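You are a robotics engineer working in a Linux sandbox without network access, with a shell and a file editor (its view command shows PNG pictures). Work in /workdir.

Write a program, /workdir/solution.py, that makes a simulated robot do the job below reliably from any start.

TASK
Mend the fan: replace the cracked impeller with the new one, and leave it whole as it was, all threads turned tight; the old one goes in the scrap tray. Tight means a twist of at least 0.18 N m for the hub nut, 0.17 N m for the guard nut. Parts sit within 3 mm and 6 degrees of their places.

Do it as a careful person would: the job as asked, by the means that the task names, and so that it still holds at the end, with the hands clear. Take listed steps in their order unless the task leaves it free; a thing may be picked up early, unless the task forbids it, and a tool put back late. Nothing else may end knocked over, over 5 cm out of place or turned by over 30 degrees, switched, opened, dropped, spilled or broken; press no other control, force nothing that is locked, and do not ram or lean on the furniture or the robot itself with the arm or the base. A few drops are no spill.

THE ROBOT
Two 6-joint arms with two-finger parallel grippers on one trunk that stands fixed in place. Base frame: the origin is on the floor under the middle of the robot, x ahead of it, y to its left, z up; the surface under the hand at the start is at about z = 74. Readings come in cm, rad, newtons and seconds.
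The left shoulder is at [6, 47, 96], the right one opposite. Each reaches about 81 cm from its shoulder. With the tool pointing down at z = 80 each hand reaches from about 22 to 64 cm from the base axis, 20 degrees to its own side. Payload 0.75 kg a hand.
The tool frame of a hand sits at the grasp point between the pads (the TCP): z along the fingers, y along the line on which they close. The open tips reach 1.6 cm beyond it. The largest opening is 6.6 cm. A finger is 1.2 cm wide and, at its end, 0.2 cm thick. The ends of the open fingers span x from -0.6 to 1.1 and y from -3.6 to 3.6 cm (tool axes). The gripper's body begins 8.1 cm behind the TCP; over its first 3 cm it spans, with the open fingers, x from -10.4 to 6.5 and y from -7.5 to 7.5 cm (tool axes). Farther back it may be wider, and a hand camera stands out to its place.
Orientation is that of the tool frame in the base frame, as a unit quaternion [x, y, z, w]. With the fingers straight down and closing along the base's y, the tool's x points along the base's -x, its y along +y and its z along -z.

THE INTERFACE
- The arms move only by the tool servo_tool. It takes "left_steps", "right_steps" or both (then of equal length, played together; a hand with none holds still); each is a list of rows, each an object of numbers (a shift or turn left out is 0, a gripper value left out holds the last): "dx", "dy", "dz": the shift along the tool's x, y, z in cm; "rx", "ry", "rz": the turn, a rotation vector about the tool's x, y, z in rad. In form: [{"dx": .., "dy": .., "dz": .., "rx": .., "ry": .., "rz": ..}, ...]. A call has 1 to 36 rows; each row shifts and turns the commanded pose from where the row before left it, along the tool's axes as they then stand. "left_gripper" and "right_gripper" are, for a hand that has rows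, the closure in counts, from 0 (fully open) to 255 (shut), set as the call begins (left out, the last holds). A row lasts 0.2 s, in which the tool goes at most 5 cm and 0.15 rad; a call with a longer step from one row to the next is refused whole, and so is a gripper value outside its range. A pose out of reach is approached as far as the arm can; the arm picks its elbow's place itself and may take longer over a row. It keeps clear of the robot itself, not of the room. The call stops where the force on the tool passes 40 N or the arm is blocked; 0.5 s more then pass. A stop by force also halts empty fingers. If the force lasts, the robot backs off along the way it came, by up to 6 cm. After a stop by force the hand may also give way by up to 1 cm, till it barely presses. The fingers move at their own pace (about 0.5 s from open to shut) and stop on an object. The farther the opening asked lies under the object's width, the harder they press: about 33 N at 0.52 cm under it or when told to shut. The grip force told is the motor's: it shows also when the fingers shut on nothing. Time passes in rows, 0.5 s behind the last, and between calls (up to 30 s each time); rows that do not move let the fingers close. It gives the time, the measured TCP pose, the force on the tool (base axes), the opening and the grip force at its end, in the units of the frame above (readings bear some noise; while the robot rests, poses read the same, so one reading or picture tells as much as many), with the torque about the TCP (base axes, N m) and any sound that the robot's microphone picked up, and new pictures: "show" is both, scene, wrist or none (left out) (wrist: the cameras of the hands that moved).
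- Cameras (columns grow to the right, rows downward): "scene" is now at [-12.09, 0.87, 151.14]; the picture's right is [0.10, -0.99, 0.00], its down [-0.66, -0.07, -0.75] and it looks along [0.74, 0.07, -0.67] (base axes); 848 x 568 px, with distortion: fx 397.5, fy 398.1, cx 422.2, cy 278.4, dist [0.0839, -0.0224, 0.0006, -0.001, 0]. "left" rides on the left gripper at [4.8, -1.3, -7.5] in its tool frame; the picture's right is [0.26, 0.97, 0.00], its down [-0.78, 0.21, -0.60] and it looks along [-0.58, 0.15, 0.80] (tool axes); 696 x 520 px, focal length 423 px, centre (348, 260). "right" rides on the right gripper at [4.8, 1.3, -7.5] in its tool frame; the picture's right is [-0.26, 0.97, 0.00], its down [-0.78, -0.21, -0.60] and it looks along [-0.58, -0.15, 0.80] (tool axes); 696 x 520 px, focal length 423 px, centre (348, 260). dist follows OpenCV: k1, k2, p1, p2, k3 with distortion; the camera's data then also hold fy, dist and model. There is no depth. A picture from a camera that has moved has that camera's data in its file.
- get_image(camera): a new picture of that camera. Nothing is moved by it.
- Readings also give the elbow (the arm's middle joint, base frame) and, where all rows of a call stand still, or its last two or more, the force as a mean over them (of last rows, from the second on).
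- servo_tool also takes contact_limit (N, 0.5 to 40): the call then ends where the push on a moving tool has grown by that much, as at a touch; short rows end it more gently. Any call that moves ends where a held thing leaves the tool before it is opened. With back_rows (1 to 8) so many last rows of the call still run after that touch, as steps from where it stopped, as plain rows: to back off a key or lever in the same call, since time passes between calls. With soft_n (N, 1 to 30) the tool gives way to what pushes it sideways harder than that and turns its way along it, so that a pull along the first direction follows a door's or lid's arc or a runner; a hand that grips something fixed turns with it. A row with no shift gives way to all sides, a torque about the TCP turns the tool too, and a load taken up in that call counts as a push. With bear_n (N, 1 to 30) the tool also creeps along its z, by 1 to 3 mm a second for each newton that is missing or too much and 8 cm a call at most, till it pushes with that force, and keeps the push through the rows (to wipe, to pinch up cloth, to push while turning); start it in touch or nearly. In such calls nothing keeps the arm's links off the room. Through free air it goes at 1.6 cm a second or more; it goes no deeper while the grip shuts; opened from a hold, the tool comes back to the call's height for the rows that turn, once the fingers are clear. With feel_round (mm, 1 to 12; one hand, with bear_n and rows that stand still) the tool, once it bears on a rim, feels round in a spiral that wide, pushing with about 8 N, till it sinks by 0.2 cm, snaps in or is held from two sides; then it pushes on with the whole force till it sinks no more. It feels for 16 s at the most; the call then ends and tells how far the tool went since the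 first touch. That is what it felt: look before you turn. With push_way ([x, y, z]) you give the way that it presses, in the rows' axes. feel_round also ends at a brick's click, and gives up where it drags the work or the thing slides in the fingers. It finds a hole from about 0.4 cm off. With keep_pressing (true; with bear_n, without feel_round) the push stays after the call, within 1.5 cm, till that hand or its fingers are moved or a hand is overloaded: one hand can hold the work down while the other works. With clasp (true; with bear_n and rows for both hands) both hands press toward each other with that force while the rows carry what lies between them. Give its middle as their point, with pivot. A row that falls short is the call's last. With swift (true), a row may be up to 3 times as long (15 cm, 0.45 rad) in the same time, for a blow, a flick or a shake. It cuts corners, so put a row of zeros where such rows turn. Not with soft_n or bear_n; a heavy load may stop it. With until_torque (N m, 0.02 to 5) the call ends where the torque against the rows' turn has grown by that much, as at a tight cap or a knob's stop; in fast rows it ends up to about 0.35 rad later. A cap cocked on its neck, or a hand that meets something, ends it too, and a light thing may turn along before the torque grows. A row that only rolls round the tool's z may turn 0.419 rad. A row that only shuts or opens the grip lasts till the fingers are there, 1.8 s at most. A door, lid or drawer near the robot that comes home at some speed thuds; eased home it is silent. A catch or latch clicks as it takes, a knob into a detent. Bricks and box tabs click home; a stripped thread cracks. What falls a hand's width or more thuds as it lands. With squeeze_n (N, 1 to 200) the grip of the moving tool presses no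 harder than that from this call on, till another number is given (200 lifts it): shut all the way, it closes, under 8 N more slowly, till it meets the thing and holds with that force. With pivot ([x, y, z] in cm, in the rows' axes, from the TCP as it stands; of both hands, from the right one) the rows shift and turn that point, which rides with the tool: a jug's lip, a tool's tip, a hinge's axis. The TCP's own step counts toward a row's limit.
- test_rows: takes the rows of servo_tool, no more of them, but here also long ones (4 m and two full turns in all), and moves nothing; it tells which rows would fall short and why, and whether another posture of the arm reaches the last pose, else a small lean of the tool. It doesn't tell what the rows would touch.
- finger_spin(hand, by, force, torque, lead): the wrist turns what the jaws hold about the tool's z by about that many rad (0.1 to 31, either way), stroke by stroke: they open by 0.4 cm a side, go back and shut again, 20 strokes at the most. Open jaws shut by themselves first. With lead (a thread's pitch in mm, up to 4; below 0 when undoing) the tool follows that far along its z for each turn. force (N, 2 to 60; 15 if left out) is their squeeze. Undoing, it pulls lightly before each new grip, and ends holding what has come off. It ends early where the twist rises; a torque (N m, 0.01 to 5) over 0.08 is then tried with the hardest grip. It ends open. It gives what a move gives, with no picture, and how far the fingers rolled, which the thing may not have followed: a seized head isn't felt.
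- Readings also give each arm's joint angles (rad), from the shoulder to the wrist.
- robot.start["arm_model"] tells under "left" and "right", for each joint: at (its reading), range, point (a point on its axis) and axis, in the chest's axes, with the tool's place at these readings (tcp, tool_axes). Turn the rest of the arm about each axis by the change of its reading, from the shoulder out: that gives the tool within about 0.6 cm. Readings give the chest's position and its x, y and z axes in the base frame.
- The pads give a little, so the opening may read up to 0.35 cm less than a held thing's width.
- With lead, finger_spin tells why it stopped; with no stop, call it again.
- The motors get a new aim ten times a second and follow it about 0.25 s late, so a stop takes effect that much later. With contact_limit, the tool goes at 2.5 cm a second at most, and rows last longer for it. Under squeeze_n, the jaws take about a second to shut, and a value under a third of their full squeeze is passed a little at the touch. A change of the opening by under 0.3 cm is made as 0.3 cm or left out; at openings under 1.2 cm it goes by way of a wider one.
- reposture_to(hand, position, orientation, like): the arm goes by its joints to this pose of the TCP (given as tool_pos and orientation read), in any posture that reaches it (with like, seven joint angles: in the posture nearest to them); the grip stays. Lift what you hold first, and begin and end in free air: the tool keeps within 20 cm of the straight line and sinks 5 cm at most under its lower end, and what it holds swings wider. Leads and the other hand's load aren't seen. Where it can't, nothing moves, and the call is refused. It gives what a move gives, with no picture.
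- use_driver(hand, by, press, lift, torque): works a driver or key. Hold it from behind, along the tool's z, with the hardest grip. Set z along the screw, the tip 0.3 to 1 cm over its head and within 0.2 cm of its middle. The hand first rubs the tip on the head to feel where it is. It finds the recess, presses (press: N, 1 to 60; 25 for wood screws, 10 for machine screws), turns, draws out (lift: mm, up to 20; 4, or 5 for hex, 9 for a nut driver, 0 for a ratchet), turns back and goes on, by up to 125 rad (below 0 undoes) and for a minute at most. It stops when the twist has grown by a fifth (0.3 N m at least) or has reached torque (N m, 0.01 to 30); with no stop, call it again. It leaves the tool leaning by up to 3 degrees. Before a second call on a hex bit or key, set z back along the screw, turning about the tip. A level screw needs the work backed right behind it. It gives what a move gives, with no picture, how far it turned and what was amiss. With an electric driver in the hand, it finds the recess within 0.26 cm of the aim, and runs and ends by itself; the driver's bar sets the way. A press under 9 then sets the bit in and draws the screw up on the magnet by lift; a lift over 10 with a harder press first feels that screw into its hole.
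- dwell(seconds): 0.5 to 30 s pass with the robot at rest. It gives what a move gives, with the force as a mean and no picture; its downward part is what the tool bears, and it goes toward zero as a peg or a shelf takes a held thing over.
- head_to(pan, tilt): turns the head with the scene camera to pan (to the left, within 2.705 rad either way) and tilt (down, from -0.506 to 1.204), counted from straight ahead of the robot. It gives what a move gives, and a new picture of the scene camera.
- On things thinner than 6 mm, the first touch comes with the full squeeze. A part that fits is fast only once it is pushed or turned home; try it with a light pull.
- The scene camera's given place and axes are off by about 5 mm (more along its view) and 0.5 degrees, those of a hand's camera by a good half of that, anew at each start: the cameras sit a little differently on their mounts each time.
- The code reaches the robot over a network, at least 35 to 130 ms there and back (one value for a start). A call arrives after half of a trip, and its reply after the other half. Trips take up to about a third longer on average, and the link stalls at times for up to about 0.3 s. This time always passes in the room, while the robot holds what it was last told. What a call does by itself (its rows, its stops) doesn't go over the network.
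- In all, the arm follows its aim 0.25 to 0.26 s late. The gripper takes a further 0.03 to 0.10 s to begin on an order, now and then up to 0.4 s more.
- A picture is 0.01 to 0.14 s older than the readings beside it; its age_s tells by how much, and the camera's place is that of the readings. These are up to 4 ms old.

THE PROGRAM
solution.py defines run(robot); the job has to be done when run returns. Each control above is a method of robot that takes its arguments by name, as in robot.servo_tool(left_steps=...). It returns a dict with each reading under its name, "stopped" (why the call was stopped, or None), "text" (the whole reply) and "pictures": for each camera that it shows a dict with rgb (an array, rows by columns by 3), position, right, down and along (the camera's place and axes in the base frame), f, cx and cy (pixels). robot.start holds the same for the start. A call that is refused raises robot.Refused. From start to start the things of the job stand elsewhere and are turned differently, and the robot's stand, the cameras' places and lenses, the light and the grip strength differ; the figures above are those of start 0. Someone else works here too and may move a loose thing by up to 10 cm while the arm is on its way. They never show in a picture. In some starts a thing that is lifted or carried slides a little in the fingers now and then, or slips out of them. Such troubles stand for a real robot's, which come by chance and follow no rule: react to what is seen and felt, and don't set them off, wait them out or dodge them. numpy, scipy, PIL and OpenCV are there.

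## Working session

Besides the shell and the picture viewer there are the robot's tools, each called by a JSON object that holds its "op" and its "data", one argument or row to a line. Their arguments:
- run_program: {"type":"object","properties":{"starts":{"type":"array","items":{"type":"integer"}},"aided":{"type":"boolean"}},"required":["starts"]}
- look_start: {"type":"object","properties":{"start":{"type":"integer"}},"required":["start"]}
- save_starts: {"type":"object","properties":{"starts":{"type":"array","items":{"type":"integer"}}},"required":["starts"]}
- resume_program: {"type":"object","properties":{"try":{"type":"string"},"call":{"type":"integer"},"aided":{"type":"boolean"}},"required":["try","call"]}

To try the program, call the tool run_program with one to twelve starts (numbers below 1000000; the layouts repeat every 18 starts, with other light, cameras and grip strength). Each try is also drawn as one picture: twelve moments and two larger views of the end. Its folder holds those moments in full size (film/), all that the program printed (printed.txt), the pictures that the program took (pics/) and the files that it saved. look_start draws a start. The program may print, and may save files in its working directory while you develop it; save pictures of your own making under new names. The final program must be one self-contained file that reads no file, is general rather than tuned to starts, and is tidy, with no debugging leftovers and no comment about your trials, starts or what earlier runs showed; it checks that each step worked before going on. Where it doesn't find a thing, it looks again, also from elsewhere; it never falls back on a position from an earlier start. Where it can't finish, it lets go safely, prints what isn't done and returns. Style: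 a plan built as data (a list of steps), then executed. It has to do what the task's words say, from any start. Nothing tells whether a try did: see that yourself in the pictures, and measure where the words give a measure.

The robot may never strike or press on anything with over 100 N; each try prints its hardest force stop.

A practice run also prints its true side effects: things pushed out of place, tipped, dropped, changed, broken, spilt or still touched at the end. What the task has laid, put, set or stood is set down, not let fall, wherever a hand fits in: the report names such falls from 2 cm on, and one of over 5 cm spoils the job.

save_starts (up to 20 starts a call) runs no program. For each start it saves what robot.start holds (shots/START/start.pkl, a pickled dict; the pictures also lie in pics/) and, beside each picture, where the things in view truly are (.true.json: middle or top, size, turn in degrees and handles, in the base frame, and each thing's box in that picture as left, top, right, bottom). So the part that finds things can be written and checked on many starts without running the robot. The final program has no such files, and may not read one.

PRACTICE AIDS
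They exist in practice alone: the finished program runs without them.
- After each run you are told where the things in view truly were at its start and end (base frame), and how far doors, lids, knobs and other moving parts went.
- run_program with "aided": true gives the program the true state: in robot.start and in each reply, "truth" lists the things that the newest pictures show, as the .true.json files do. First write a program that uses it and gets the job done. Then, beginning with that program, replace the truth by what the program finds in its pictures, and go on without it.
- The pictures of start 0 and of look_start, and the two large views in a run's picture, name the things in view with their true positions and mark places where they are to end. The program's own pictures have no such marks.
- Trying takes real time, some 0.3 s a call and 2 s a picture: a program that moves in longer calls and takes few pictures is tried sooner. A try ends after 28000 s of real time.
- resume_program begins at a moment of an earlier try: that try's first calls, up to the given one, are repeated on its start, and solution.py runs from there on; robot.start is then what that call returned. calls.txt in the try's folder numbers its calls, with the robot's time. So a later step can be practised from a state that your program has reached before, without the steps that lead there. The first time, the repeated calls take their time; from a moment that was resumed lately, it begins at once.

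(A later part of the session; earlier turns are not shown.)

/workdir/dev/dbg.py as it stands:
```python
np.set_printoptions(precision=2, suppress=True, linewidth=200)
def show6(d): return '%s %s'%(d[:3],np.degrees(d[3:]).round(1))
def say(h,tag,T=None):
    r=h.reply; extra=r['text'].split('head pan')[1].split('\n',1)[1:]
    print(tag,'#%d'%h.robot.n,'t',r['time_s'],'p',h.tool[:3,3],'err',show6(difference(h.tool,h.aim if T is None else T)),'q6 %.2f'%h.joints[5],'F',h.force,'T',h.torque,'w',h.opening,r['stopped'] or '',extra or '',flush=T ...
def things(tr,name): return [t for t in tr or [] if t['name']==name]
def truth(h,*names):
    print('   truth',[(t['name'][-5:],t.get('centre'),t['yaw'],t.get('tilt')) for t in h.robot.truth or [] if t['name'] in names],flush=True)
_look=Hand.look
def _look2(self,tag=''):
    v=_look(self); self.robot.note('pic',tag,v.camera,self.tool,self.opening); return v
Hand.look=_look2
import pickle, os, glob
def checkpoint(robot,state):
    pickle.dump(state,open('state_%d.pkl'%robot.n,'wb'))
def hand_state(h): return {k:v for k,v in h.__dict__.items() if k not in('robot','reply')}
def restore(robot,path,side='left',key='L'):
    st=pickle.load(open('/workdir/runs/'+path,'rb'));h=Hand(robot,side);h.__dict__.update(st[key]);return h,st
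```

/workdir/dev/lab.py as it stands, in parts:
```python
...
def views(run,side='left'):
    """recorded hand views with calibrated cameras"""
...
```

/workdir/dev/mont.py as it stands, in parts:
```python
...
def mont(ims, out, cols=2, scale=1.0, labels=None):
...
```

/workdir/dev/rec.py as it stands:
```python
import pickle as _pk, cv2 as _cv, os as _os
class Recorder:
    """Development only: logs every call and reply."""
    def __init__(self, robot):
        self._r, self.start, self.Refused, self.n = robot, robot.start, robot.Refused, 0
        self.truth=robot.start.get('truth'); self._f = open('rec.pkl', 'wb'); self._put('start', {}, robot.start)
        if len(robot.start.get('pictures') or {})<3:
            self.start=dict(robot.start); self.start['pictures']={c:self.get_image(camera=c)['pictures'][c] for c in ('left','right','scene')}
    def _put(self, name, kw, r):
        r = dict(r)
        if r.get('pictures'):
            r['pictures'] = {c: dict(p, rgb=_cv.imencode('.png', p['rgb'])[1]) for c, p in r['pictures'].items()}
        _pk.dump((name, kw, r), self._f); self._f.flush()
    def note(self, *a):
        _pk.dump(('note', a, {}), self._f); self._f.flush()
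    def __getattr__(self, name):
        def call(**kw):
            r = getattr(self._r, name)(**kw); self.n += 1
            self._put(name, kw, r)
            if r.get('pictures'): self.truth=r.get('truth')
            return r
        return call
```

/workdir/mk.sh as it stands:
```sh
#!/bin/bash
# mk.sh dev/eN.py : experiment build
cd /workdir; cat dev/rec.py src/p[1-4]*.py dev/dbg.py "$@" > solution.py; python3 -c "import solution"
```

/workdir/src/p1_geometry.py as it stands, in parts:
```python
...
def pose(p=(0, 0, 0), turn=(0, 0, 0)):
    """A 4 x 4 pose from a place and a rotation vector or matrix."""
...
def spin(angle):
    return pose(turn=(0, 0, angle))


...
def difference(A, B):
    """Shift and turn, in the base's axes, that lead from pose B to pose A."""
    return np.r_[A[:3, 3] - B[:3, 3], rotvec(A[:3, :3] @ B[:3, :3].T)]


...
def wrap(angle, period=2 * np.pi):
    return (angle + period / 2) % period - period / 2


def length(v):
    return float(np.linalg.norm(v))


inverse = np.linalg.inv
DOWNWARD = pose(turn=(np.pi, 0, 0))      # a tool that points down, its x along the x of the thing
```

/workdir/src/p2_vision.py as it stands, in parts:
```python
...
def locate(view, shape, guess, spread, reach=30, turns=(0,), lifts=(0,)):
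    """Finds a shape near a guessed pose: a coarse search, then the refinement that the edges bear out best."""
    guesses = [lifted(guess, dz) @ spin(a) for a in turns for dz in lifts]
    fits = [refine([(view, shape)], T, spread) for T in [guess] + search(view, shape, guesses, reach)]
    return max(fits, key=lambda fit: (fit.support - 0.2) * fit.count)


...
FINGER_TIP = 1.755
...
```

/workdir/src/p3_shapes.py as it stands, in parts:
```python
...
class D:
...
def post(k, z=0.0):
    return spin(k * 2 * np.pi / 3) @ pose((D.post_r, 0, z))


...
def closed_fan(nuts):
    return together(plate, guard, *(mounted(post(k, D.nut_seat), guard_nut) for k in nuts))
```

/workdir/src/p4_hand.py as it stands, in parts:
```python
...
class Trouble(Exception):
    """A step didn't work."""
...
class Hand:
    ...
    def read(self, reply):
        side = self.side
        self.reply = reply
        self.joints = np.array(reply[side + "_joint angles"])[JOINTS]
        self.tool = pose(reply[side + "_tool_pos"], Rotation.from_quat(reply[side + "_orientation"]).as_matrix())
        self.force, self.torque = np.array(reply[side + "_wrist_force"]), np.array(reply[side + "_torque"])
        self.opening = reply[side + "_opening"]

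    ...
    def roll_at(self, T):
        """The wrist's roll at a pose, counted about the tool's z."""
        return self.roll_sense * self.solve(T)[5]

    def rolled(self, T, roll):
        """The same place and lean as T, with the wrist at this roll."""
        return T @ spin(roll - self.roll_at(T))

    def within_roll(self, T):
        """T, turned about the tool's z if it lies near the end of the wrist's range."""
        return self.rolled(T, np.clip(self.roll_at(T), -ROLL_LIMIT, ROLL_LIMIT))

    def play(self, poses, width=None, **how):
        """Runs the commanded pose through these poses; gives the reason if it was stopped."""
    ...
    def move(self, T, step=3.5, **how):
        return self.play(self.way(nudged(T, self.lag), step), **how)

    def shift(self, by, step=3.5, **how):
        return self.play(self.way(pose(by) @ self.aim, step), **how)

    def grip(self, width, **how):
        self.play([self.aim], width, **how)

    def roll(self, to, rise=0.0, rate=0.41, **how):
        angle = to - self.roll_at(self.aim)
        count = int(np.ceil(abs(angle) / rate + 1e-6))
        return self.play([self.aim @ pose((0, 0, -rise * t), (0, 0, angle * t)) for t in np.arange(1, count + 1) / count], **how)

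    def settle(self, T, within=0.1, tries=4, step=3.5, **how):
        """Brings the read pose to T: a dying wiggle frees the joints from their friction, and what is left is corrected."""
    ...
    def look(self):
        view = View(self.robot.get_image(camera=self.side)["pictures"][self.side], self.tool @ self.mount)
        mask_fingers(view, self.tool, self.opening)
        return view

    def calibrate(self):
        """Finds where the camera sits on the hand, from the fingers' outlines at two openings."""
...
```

View /workdir/v/a.png

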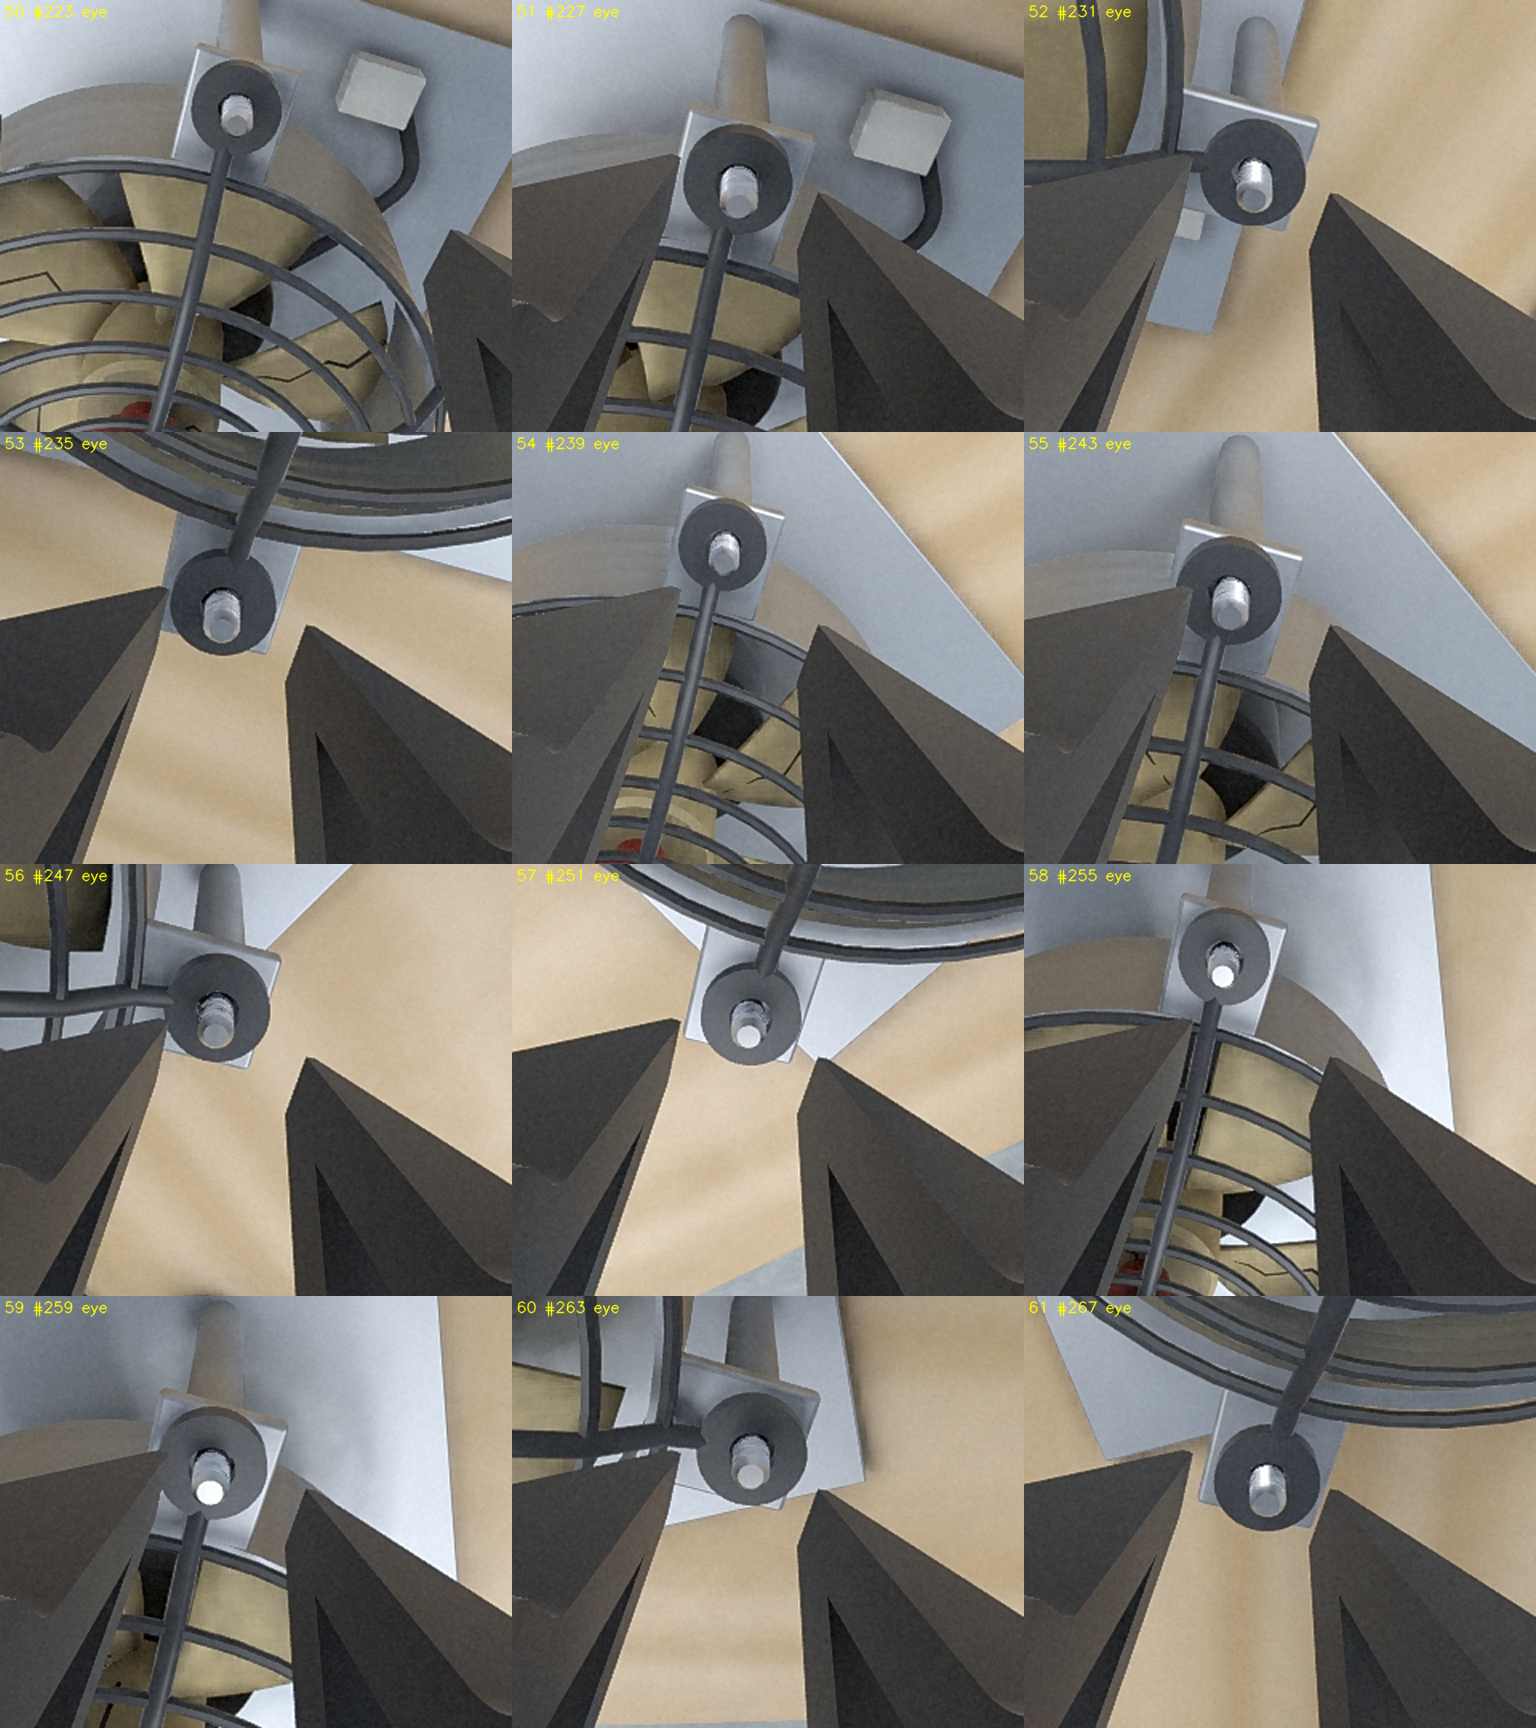

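```bash
cd /workdir && cat > dev/m5.py <<'E'
exec(open('/workdir/dev/lab.py').read())
ims=[]
for run in ('025_start1','025_start10','025_start21'):
    V=views('runs/'+run)
    S=[v for v in V if v.tag=='spread']
    a,b=S[0],S[2]
    def g(v):
        x=cv2.GaussianBlur(np.sqrt(v.rgb.astype(np.float32)).sum(2),(0,0),0.8);return x
    A,B=g(a),g(b)
    # align on nut + lug
    m=np.zeros(A.shape,np.uint8);m[40:115,65:200]=1
    W=np.eye(2,3,dtype=np.float32)
    _,W=cv2.findTransformECC(A,B,W,cv2.MOTION_TRANSLATION,(3,200,1e-6),m,1)
    print(run,W[:,2])
    B2=cv2.warpAffine(B,W,A.shape[::-1],flags=cv2.INTER_LINEAR|cv2.WARP_INVERSE_MAP)
    d=np.clip(128+25*(A-B2),0,255).astype(np.uint8)
    ims+=[a.rgb[10:190,50:330,::-1],cv2.cvtColor(d[10:190,50:330],cv2.COLOR_GRAY2BGR)]
mont(ims,'v/a.png',2,2.6,['']*6)
E
python3 dev/m5.py
```

```text
025_start1 [ 1.71 -0.29]
025_start10 [-0.59 -1.5 ]
025_start21 [-4.13 -1.52]
```

View /workdir/v/a.png

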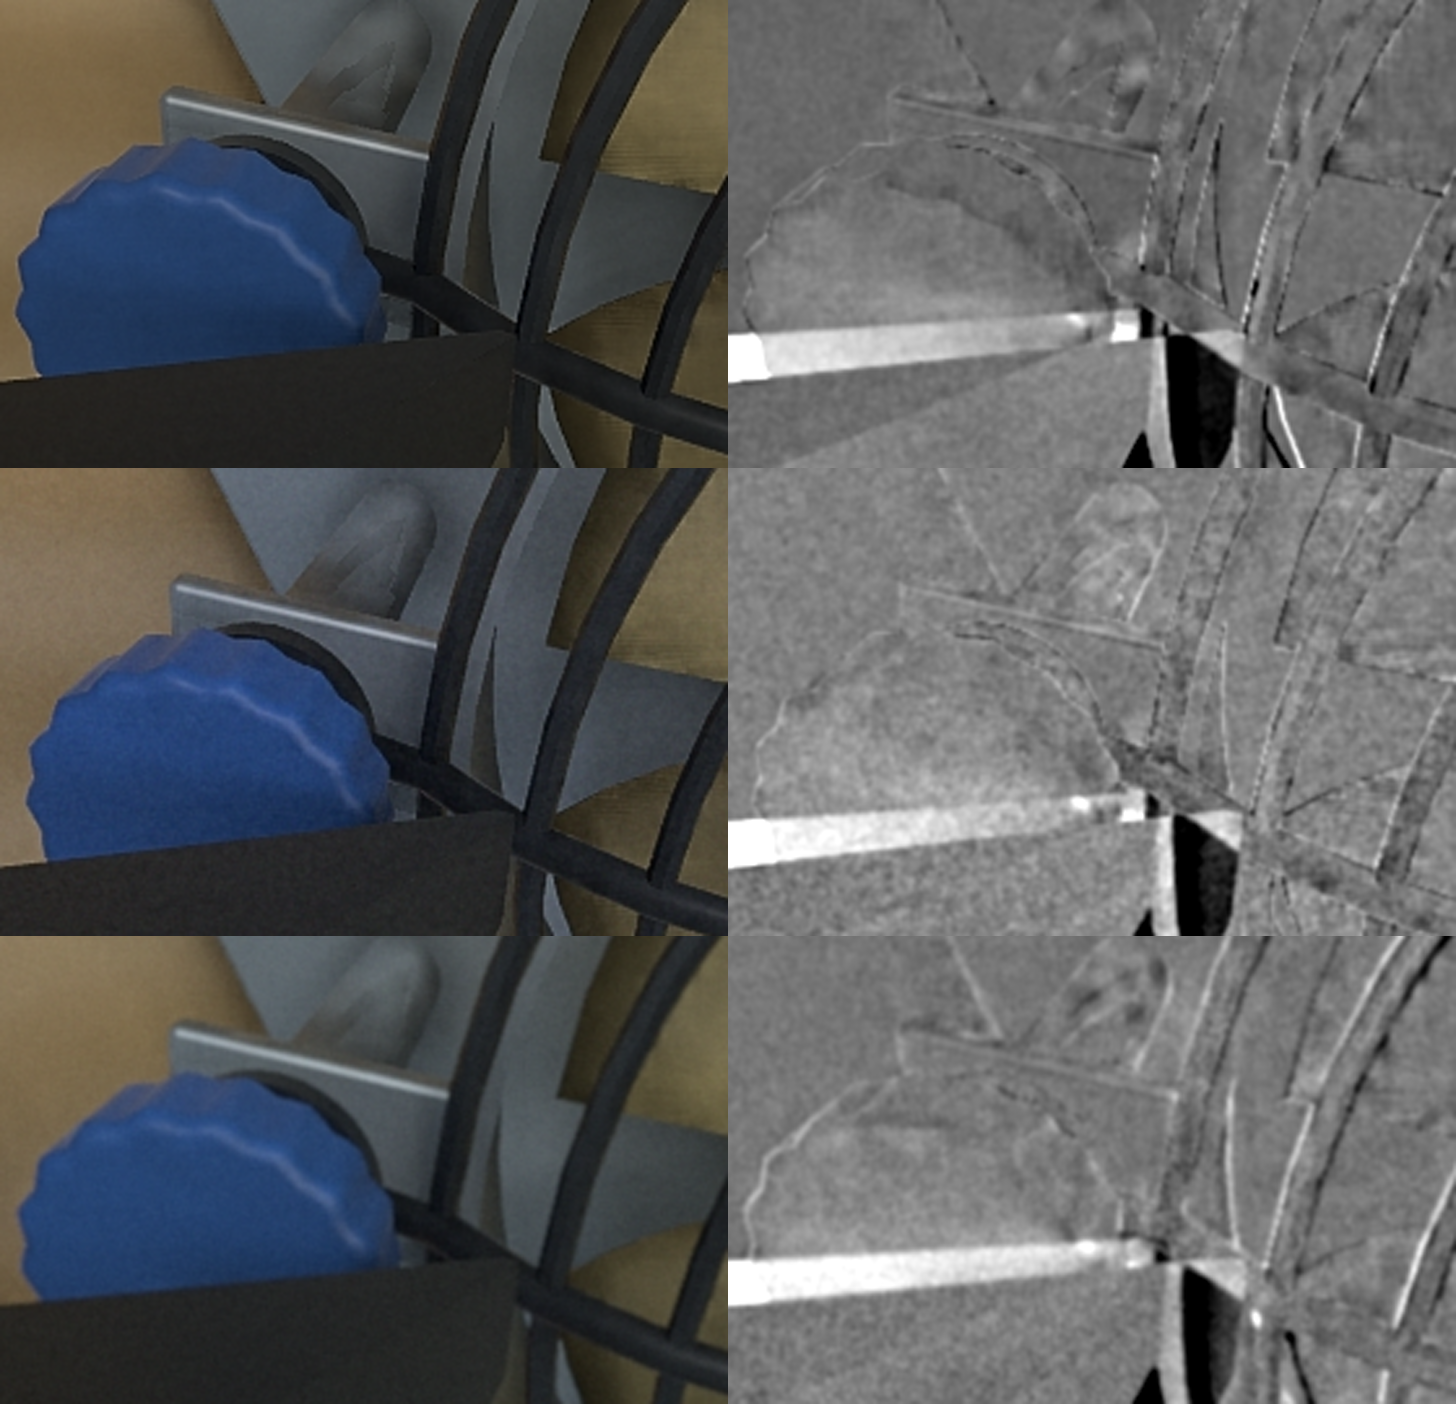

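```bash
cd /workdir
cat > dev/base.py <<'E'
FANSP=(1,1,1,.06,.06,.1)
NUTSP=(.4,.4,.3,.001,.001,.001)
class Lab:
    def __init__(s,robot):
        s.robot=robot=Recorder(robot)
        s.L,s.R=L,R=Hand(robot,'left'),Hand(robot,'right')
        fr=things(robot.start['truth'],'fan frame')[0];fan=pose(np.r_[fr['centre'][:2],74],(0,0,np.radians(fr['yaw']+90)))
        R.move(pose((30,-40,105))@spin(np.pi)@DOWNWARD)
        L.move(L.rolled(pose((38,45,98))@DOWNWARD,0))
        L.calibrate()
        L.move(L.rolled(pose(fan[:3,3]+[0,0,28])@DOWNWARD,0),width=3.2)
        s.on=[0,1,2];s.rise=[0,0,0]
        s.fan=locate(L.look('top'),closed_fan(s.on),fan,FANSP,60,(-.08,0,.08),(-1,0,1)).pose
        s.variant=int(os.getcwd().split('start')[-1].split('/')[0])//18
    def angle(s,k):
        t=s.robot.truth;fr=things(t,'fan frame')
        N=[n for n in things(t,'guard nut') if length(np.array(n['centre'][:2])-(s.fan@post(k))[:2,3])<5]
        return wrap(N[0]['yaw']-fr[0]['yaw'],360) if N and fr else np.nan
    def centre(s,nut,z,roll,tol=0.15,look_first=False):
        L=s.L
        for i in range(4):
            def goal(): return L.rolled(nut@pose((0,0,z+FINGER_TIP))@DOWNWARD,roll)@pose((0.08,0,0))
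            if i or not look_first: L.settle(goal(),tol,tries=2)
            f=locate(L.look('open'),guard_nut,nut,NUTSP,18)
            if f.support<0.5: raise Trouble('lost')
            nut=f.pose;e=difference(L.tool,goal())
            if length(e[:2])<tol and abs(e[2])<1.5*tol: break
        return nut
    def approach(s,k,roll,z=1.5):
        L=s.L
        def at(z): return L.within_roll(s.fan@post(k,z+FINGER_TIP)@DOWNWARD)
        L.move(at(16),width=3.2)
        L.settle(at(14),0.3,2)
        s.fan=locate(L.look('nut'),closed_fan(s.on),s.fan,FANSP,24).pose
        nut=s.fan@post(k,D.nut_seat+s.rise[k])
        L.roll(roll)
        nut=s.centre(nut,2.7,roll,0.2)
        return s.centre(nut,z,roll)
    def radial_roll(s,k):
        return min((s.L.roll_at(s.fan@post(k,14)@spin(a)@DOWNWARD) for a in (np.pi/2,-np.pi/2)),key=abs)
E
cat > dev/e21.py <<'E'
def run(robot):
    s=Lab(robot);L=s.L;k=1
    r0=s.radial_roll(k)
    def sweep(tag,nut,a0,a1,step=2.5,shift=(0,0,0),tilt=0,limit=0.7):
        """nut at a0; turn to a1 under a load"""
        P=s.fan@post(k,12.3);base=L.aim;mid=pose(L.tool[:3,3]+[0,0,-1.4])
        def T(a,t=1): return pose(t*P[:3,:3]@np.array(shift,float))@mid@pose(turn=t*tilt*P[:3,1])@spin(np.radians(a-a0))@inverse(mid)@base
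        if np.any(shift) or tilt: L.play([T(a0,t) for t in (.25,.5,.75,1)])
        F,M=P[:3,:3].T@L.force,P[:3,:3].T@L.torque;o=[];q0=L.roll_at(L.tool)
        n=int(round(abs(a1-a0)/step))
        for a in np.linspace(a0,a1,n+1)[1:]:
            L.play([T(a)]);o.append('%.0f:%.0f'%(a0-np.degrees(L.roll_at(L.tool)-q0),100*abs(L.torque[2])))
        if np.any(shift) or tilt: L.play([T(a1,t) for t in (.5,0)])
        L.look('sweep');print(tag,'F',F.round(0),'M',M,' '.join(o),'->',s.angle(k),flush=True)
        return s.angle(k)
    def regrip(z=1.5):
        nonlocal nut
        L.grip(3.2);L.shift((0,0,1.2));L.roll(r0);nut=s.centre(nut,2.7,r0,0.2,True);nut=s.centre(nut,z,r0,0.12);L.grip(0)
        return s.angle(k)
    nut=s.approach(k,r0);L.grip(0)
    a=sweep('first',nut,0,45,5)
    loads=[('none',{}),('out tilt',dict(tilt=0.15)),('in tilt',dict(tilt=-0.15)),('pull',dict(shift=(0,0,2.6))),('push',dict(shift=(0,0,-4))),('outward',dict(shift=(2.5,0,0))),('deep',dict(shift=(0,0,-6))),('none',{})]
    for tag,how in loads:
        a=regrip(0.5 if tag=='deep' else 1.5)
        if a<32:
            a=sweep('  again',nut,a,45,5)
            if a<32: break
        a=sweep(tag+' down',nut,a,15,**how)
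        a=sweep(tag+' up',nut,a,47,**how)
    L.grip(3.2);L.shift((0,0,3))
E
./mk.sh dev/base.py dev/e21.py
```

```text
(no output)
```

{"op": "run_program", "data": {
  "starts": [1,3,10],
  "aided": true
}}

```text
start 1: the program crashed; ended at 201 s after 206 calls; force stops 18, the hardest at 76 N; side effects: fan nut1 is still touched; fan guard is still touched; picture: runs/026_start1/film.png
truly, at the start (base frame, cm): fan frame middle [41.7, 22.0, 79.7], turned -71.0 degrees; new impeller middle [52.4, 58.6, 76.0], turned 141.0 degrees; fan guard middle [42.7, 22.3, 86.3], turned -71.0 degrees; hub nut middle [41.7, 22.0, 85.0], turned -71.0 degrees; guard nut middle [51.1, 25.1, 85.7], turned -71.0 degrees; guard nut middle [34.3, 28.5, 85.7], turned -71.0 degrees; guard nut middle [39.7, 12.3, 85.7], turned -71.0 degrees; cracked impeller middle [41.7, 22.0, 81.8], turned -71.0 degrees; fan scrap top [37.0, -15.7, 74.4], turned -89.0 degrees; scrap tray middle [37.0, -15.7, 75.7], turned -89.0 degrees; leaflet middle [73.5, 12.2, 87.3], turned -105.0 degrees
truly, at the end (base frame, cm): fan frame middle [41.0, 22.9, 79.7], turned -73.0 degrees; new impeller middle [52.4, 58.6, 76.0], turned 141.0 degrees; fan guard middle [42.0, 23.2, 86.3], turned -73.0 degrees; hub nut middle [41.0, 22.9, 85.0], turned -73.0 degrees; guard nut middle [50.5, 25.8, 85.7], turned -72.0 degrees; guard nut middle [33.7, 29.6, 85.7], turned -46.0 degrees; guard nut middle [38.8, 13.3, 85.7], turned -73.0 degrees; cracked impeller middle [41.0, 22.9, 81.8], turned -73.0 degrees; fan scrap top [37.0, -15.7, 74.4], turned -89.0 degrees; scrap tray middle [37.0, -15.7, 75.7], turned -89.0 degrees; leaflet middle [73.5, 12.2, 87.3], turned -105.0 degrees
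first F [2. 1. 1.] M [ 0.04 -0.26  0.01] 5:12 10:10 15:4 20:7 25:17 29:44 35:29 40:8 45:4 -> 41.0
none down F [-0. -1. -1.] M [-0.03  0.06  0.03] 38:3 36:9 33:18 32:38 29:48 25:15 23:11 20:7 18:7 15:8 -> 16.0
none up F [ 1. -0.  3.] M [ 0.02 -0.12  0.08] 18:5 20:6 23:12 25:24 28:23 30:40 33:43 35:39 38:10 41:4 44:14 46:7 -> 40.0
out tilt down F [3. 1. 8.] M [ 0.01 -0.74 -0.  ] 38:6 36:4 33:20 31:44 29:37 25:10 23:8 19:2 17:3 15:4 -> 16.0
out tilt up F [3. 0. 9.] M [-0.21 -0.72  0.08] 18:9 20:5 23:6 26:18 28:32 31:33 33:40 35:40 39:28 42:3 45:7 47:9 -> 41.0
in tilt down F [ 2.  2. -0.] M [0.08 0.52 0.03] 39:8 37:5 34:16 32:35 29:43 26:16 24:9 21:7 18:7 16:5 -> 16.0
in tilt up F [2. 1. 2.] M [ 0.19  0.48 -0.  ] 18:4 21:4 24:13 26:15 29:28 31:33 34:35 37:24 39:5 42:6 45:4 48:7 -> 41.0
pull down F [ -4.   0. -17.] M [-0.01  0.03 -0.01] 39:7 36:4 34:7 31:14 28:28 25:11 22:5 20:8 17:1 14:5 -> 17.0
pull up F [ -5.   0. -16.] M [-0.11  0.01  0.01] 19:8 21:5 24:6 26:18 28:26 31:27 33:35 36:23 39:10 41:8 44:8 46:8 -> 41.0
push down F [-4. -1. -6.] M [-0.08  0.2   0.  ] 40:1 39:2 35:7 33:2 31:7 29:3 27:1 24:3 20:71 17:36 -> 18.0
Traceback (most recent call last):
  File "solution.py", line 613, in run
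    a=sweep(tag+' up',nut,a,47,**how)
  File "solution.py", line 596, in sweep
    L.play([T(a)]);o.append('%.0f:%.0f'%(a0-np.degrees(L.roll_at(L.tool)-q0),100*abs(L.torque[2])))
    ~~~~~~^^^^^^^^
  File "solution.py", line 464, in play
    self.read(self.robot.servo_tool(**order, **how))
              ~~~~~~~~~~~~~~~~~~~~~^^^^^^^^^^^^^^^^
  File "solution.py", line 18, in call
    r = getattr(self._r, name)(**kw); self.n += 1
Refused: row 1 steps farther than a row can; nothing moved

start 3: the program crashed; ended at 322 s after 292 calls; force stops 16, the hardest at 60 N; side effects: fan nut1 is still touched; picture: runs/026_start3/film.png
truly, at the start (base frame, cm): fan frame middle [40.3, 10.6, 79.7], turned -91.0 degrees; new impeller middle [42.1, 39.6, 76.0], turned -129.0 degrees; fan guard middle [41.4, 10.6, 86.3], turned -91.0 degrees; hub nut middle [40.3, 10.6, 85.0], turned -91.0 degrees; guard nut middle [50.2, 10.5, 85.7], turned -91.0 degrees; guard nut middle [35.5, 19.3, 85.7], turned -91.0 degrees; guard nut middle [35.2, 2.1, 85.7], turned -91.0 degrees; cracked impeller middle [40.3, 10.6, 81.8], turned -91.0 degrees; fan scrap top [38.5, -18.6, 74.4], turned -73.0 degrees; scrap tray middle [38.5, -18.6, 75.7], turned -73.0 degrees; leaflet middle [68.0, 14.0, 87.3], turned -94.0 degrees
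truly, at the end (base frame, cm): fan frame middle [39.1, 13.5, 79.7], turned -91.0 degrees; new impeller middle [42.1, 39.6, 76.0], turned -129.0 degrees; fan guard middle [40.2, 13.5, 86.3], turned -91.0 degrees; hub nut middle [39.1, 13.5, 85.0], turned -90.0 degrees; guard nut middle [49.0, 13.4, 85.7], turned -90.0 degrees; guard nut middle [34.3, 22.1, 85.7], turned -56.0 degrees; guard nut middle [34.1, 5.0, 85.7], turned -90.0 degrees; cracked impeller middle [39.2, 13.5, 81.8], turned -91.0 degrees; fan scrap top [38.5, -18.6, 74.4], turned -73.0 degrees; leaflet middle [68.0, 14.0, 87.3], turned -94.0 degrees; scrap tray middle [38.5, -18.6, 75.7], turned -73.0 degrees
first F [-0.  0.  1.] M [0.02 0.01 0.01] 4:18 9:12 13:5 19:6 23:17 27:49 33:9 38:7 43:6 -> 44.0
none down F [-2.  0.  1.] M [ 0.08 -0.08 -0.01] 42:5 40:3 38:4 35:15 33:33 31:49 29:23 26:15 24:8 21:6 18:6 16:10 -> 16.0
none up F [ 0.  0. -0.] M [0.11 0.26 0.09] 17:7 20:3 22:9 24:16 27:30 30:22 32:35 34:41 36:42 40:14 42:9 46:4 -> 38.0
out tilt down F [2. 1. 6.] M [-0.02 -0.65  0.04] 35:10 33:20 31:33 28:41 27:44 24:16 21:12 18:7 16:7 -> 20.0
out tilt up F [ 1. -0.  6.] M [-0.18 -0.54  0.04] 22:6 24:7 26:19 28:29 31:33 33:38 36:21 38:10 41:9 43:6 45:4 -> 42.0
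in tilt down F [ 2.  1. -0.] M [0.05 0.54 0.  ] 40:7 38:6 36:15 34:28 31:37 29:29 26:15 24:8 21:6 19:8 16:9 -> 16.0
in tilt up F [3. 1. 1.] M [0.19 0.45 0.04] 18:2 21:7 23:9 26:16 28:21 30:34 33:34 36:42 39:13 41:7 44:5 46:6 -> 41.0
pull down F [ -4.   1. -16.] M [-0.08  0.15 -0.01] 39:8 37:9 34:25 32:31 29:32 27:15 24:11 21:6 19:5 16:7 -> 18.0
pull up F [ -4.   0. -15.] M [-0.09  0.    0.03] 20:9 22:4 24:9 26:17 28:16 31:26 33:29 35:36 38:15 40:6 43:7 45:4 -> 41.0
push down F [-2. -1.  1.] M [ 0.01  0.12 -0.04] 39:6 37:4 35:10 32:20 30:31 27:33 24:3 21:10 20:10 17:0 -> 17.0
push up F [1. 1. 4.] M [-0.    0.07 -0.07] 18:14 20:3 22:1 24:5 25:10 27:14 30:9 33:15 34:4 37:5 40:7 43:2 -> 26.0
  again F [-2. -1.  0.] M [-0.02 -0.27  0.  ] 29:29 35:7 40:7 44:10 -> 44.0
outward down F [-15.  -2.   1.] M [ 0.07 -0.23  0.02] 42:0 39:2 37:4 34:11 33:31 31:26 27:12 26:4 23:3 21:7 19:7 17:9 -> 14.0
outward up F [-11.  -1.   1.] M [-0.01 -0.26  0.07] 15:3 18:6 20:4 22:7 25:13 27:23 29:26 32:1 34:7 36:10 38:7 41:8 43:6 -> 45.0
Traceback (most recent call last):
  File "solution.py", line 608, in run
    a=regrip(0.5 if tag=='deep' else 1.5)
  File "solution.py", line 602, in regrip
    L.grip(3.2);L.shift((0,0,1.2));L.roll(r0);nut=s.centre(nut,2.7,r0,0.2,True);nut=s.centre(nut,z,r0,0.12);L.grip(0)
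                                                  ~~~~~~~~^^^^^^^^^^^^^^^^^^^^^
  File "solution.py", line 569, in centre
    if f.support<0.5: raise Trouble('lost')
                      ^^^^^^^^^^^^^^^^^^^^^
<run_path>.Trouble: lost

start 10: the program crashed; ended at 167 s after 173 calls; force stops 0; side effects: none; picture: runs/026_start10/film.png
truly, at the start (base frame, cm): fan frame middle [44.7, 23.4, 79.7], turned -74.0 degrees; new impeller middle [67.6, 50.6, 76.0], turned -39.0 degrees; fan guard middle [45.7, 23.7, 86.3], turned -74.0 degrees; hub nut middle [44.7, 23.4, 85.0], turned -74.0 degrees; guard nut middle [54.2, 26.1, 85.7], turned -74.0 degrees; guard nut middle [37.6, 30.3, 85.7], turned -74.0 degrees; guard nut middle [42.3, 13.8, 85.7], turned -74.0 degrees; cracked impeller middle [44.7, 23.4, 81.8], turned -74.0 degrees; fan scrap top [43.4, -19.7, 74.4], turned -112.0 degrees; scrap tray middle [43.4, -19.7, 75.7], turned -112.0 degrees
truly, at the end (base frame, cm): fan frame middle [44.4, 24.2, 79.7], turned -76.0 degrees; new impeller middle [67.6, 50.6, 76.0], turned -39.0 degrees; fan guard middle [45.4, 24.4, 86.3], turned -76.0 degrees; hub nut middle [44.4, 24.2, 85.0], turned -76.0 degrees; guard nut middle [54.0, 26.6, 85.7], turned -75.0 degrees; guard nut middle [37.5, 31.3, 85.7], turned -33.0 degrees; guard nut middle [41.7, 14.7, 85.7], turned -76.0 degrees; cracked impeller middle [44.4, 24.2, 81.8], turned -76.0 degrees; fan scrap top [43.4, -19.7, 74.4], turned -112.0 degrees; scrap tray middle [43.4, -19.7, 75.7], turned -112.0 degrees
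first F [ 0.  1. -0.] M [0.02 0.02 0.01] 4:15 9:8 14:7 19:10 24:18 28:47 33:37 39:8 43:3 -> 40.0
none down F [-0. -0.  0.] M [ 0.06 -0.03  0.02] 38:4 36:9 33:27 31:38 29:44 26:34 23:8 21:9 18:7 15:5 -> 19.0
none up F [0. 1. 2.] M [-0.13 -0.19  0.05] 21:6 23:9 25:18 28:28 30:33 32:37 35:41 37:44 41:11 44:3 46:3 -> 38.0
out tilt down F [ 3. -0.  7.] M [ 0.03 -0.65 -0.03] 35:3 33:22 30:33 29:37 26:44 23:12 20:9 17:4 15:6 -> 19.0
out tilt up F [ 1. -0.  6.] M [-0.16 -0.64  0.04] 21:11 24:4 26:12 28:30 31:30 33:37 35:38 39:11 41:9 43:7 46:3 -> 41.0
in tilt down F [3. 1. 1.] M [-0.01  0.54 -0.  ] 39:7 37:4 34:20 32:33 29:43 26:13 24:10 21:3 18:8 16:6 -> 17.0
in tilt up F [3. 1. 2.] M [0.2  0.47 0.02] 19:5 22:3 24:8 27:18 29:30 31:34 34:37 36:32 39:7 42:7 44:6 47:6 -> 42.0
pull down F [ -5.  -0. -17.] M [-0.07 -0.01  0.  ] 40:6 38:4 36:11 33:11 31:31 29:24 25:9 23:4 20:6 18:3 16:6 -> 16.0
pull up F [ -5.  -0. -16.] M [-0.13  0.01  0.04] 18:6 20:8 23:6 25:12 28:25 30:27 33:33 35:26 38:12 41:6 43:8 45:7 -> 43.0
Traceback (most recent call last):
  File "solution.py", line 608, in run
    a=regrip(0.5 if tag=='deep' else 1.5)
  File "solution.py", line 602, in regrip
    L.grip(3.2);L.shift((0,0,1.2));L.roll(r0);nut=s.centre(nut,2.7,r0,0.2,True);nut=s.centre(nut,z,r0,0.12);L.grip(0)
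                                                  ~~~~~~~~^^^^^^^^^^^^^^^^^^^^^
  File "solution.py", line 569, in centre
    if f.support<0.5: raise Trouble('lost')
                      ^^^^^^^^^^^^^^^^^^^^^
<run_path>.Trouble: lost
```

```bash
cd /workdir
cat > dev/e22.py <<'E'
def run(robot):
    s=Lab(robot);L=s.L;k=2
    r0=1.5
    nut=s.approach(k,r0,1.3)
    for up,out in ((1.6,0),(2.6,0),(2.6,1.0),(3.6,1.0),(3.6,2.0)):
        L.grip(0);L.look('held');a0=s.angle(k)
        P=s.fan@post(k,12.3);base=L.aim;p0=L.tool[:3,3];q0=L.roll_at(L.tool)
        def T(a,t=1): return pose(t*P[:3,:3]@np.array([out,0,up]))@base@spin(-np.radians(a))
        L.play([T(0,t) for t in (.2,.4,.6,.8,1,1)]);L.look('pull')
        print('up',up,out,'F',(P[:3,:3].T@L.force).round(0),'moved',P[:3,:3].T@(L.tool[:3,3]-p0),'grip',L.reply['left_grip_force'],[(t['centre'],t.get('tilt')) for t in things(s.robot.truth,'fan frame')])
        o=[];low=0
        for a in np.arange(4,72,4):
            if L.play([T(a)]): print('STOP');return
            turned=-np.degrees(L.roll_at(L.tool)-q0);o.append('%.0f:%.0f'%(a0+turned,100*abs(L.torque[2])))
            low=low+1 if abs(L.torque[2])<0.13 and a0+turned>18 else 0
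            if low==3: break
        F=(P[:3,:3].T@L.force).round(0)
        L.play([T(a,t) for t in (.75,.5,.25,0)]);L.look('after');a1=s.angle(k)
        print('   ',' '.join(o),'F',F,'->',a1,flush=True)
        L.grip(3.2);L.shift((0,0,2))
        if a1>18: print('PASSED');break
        nut=s.approach(k,r0,1.3)
E
./mk.sh dev/base.py dev/e22.py
```

```text
(no output)
```

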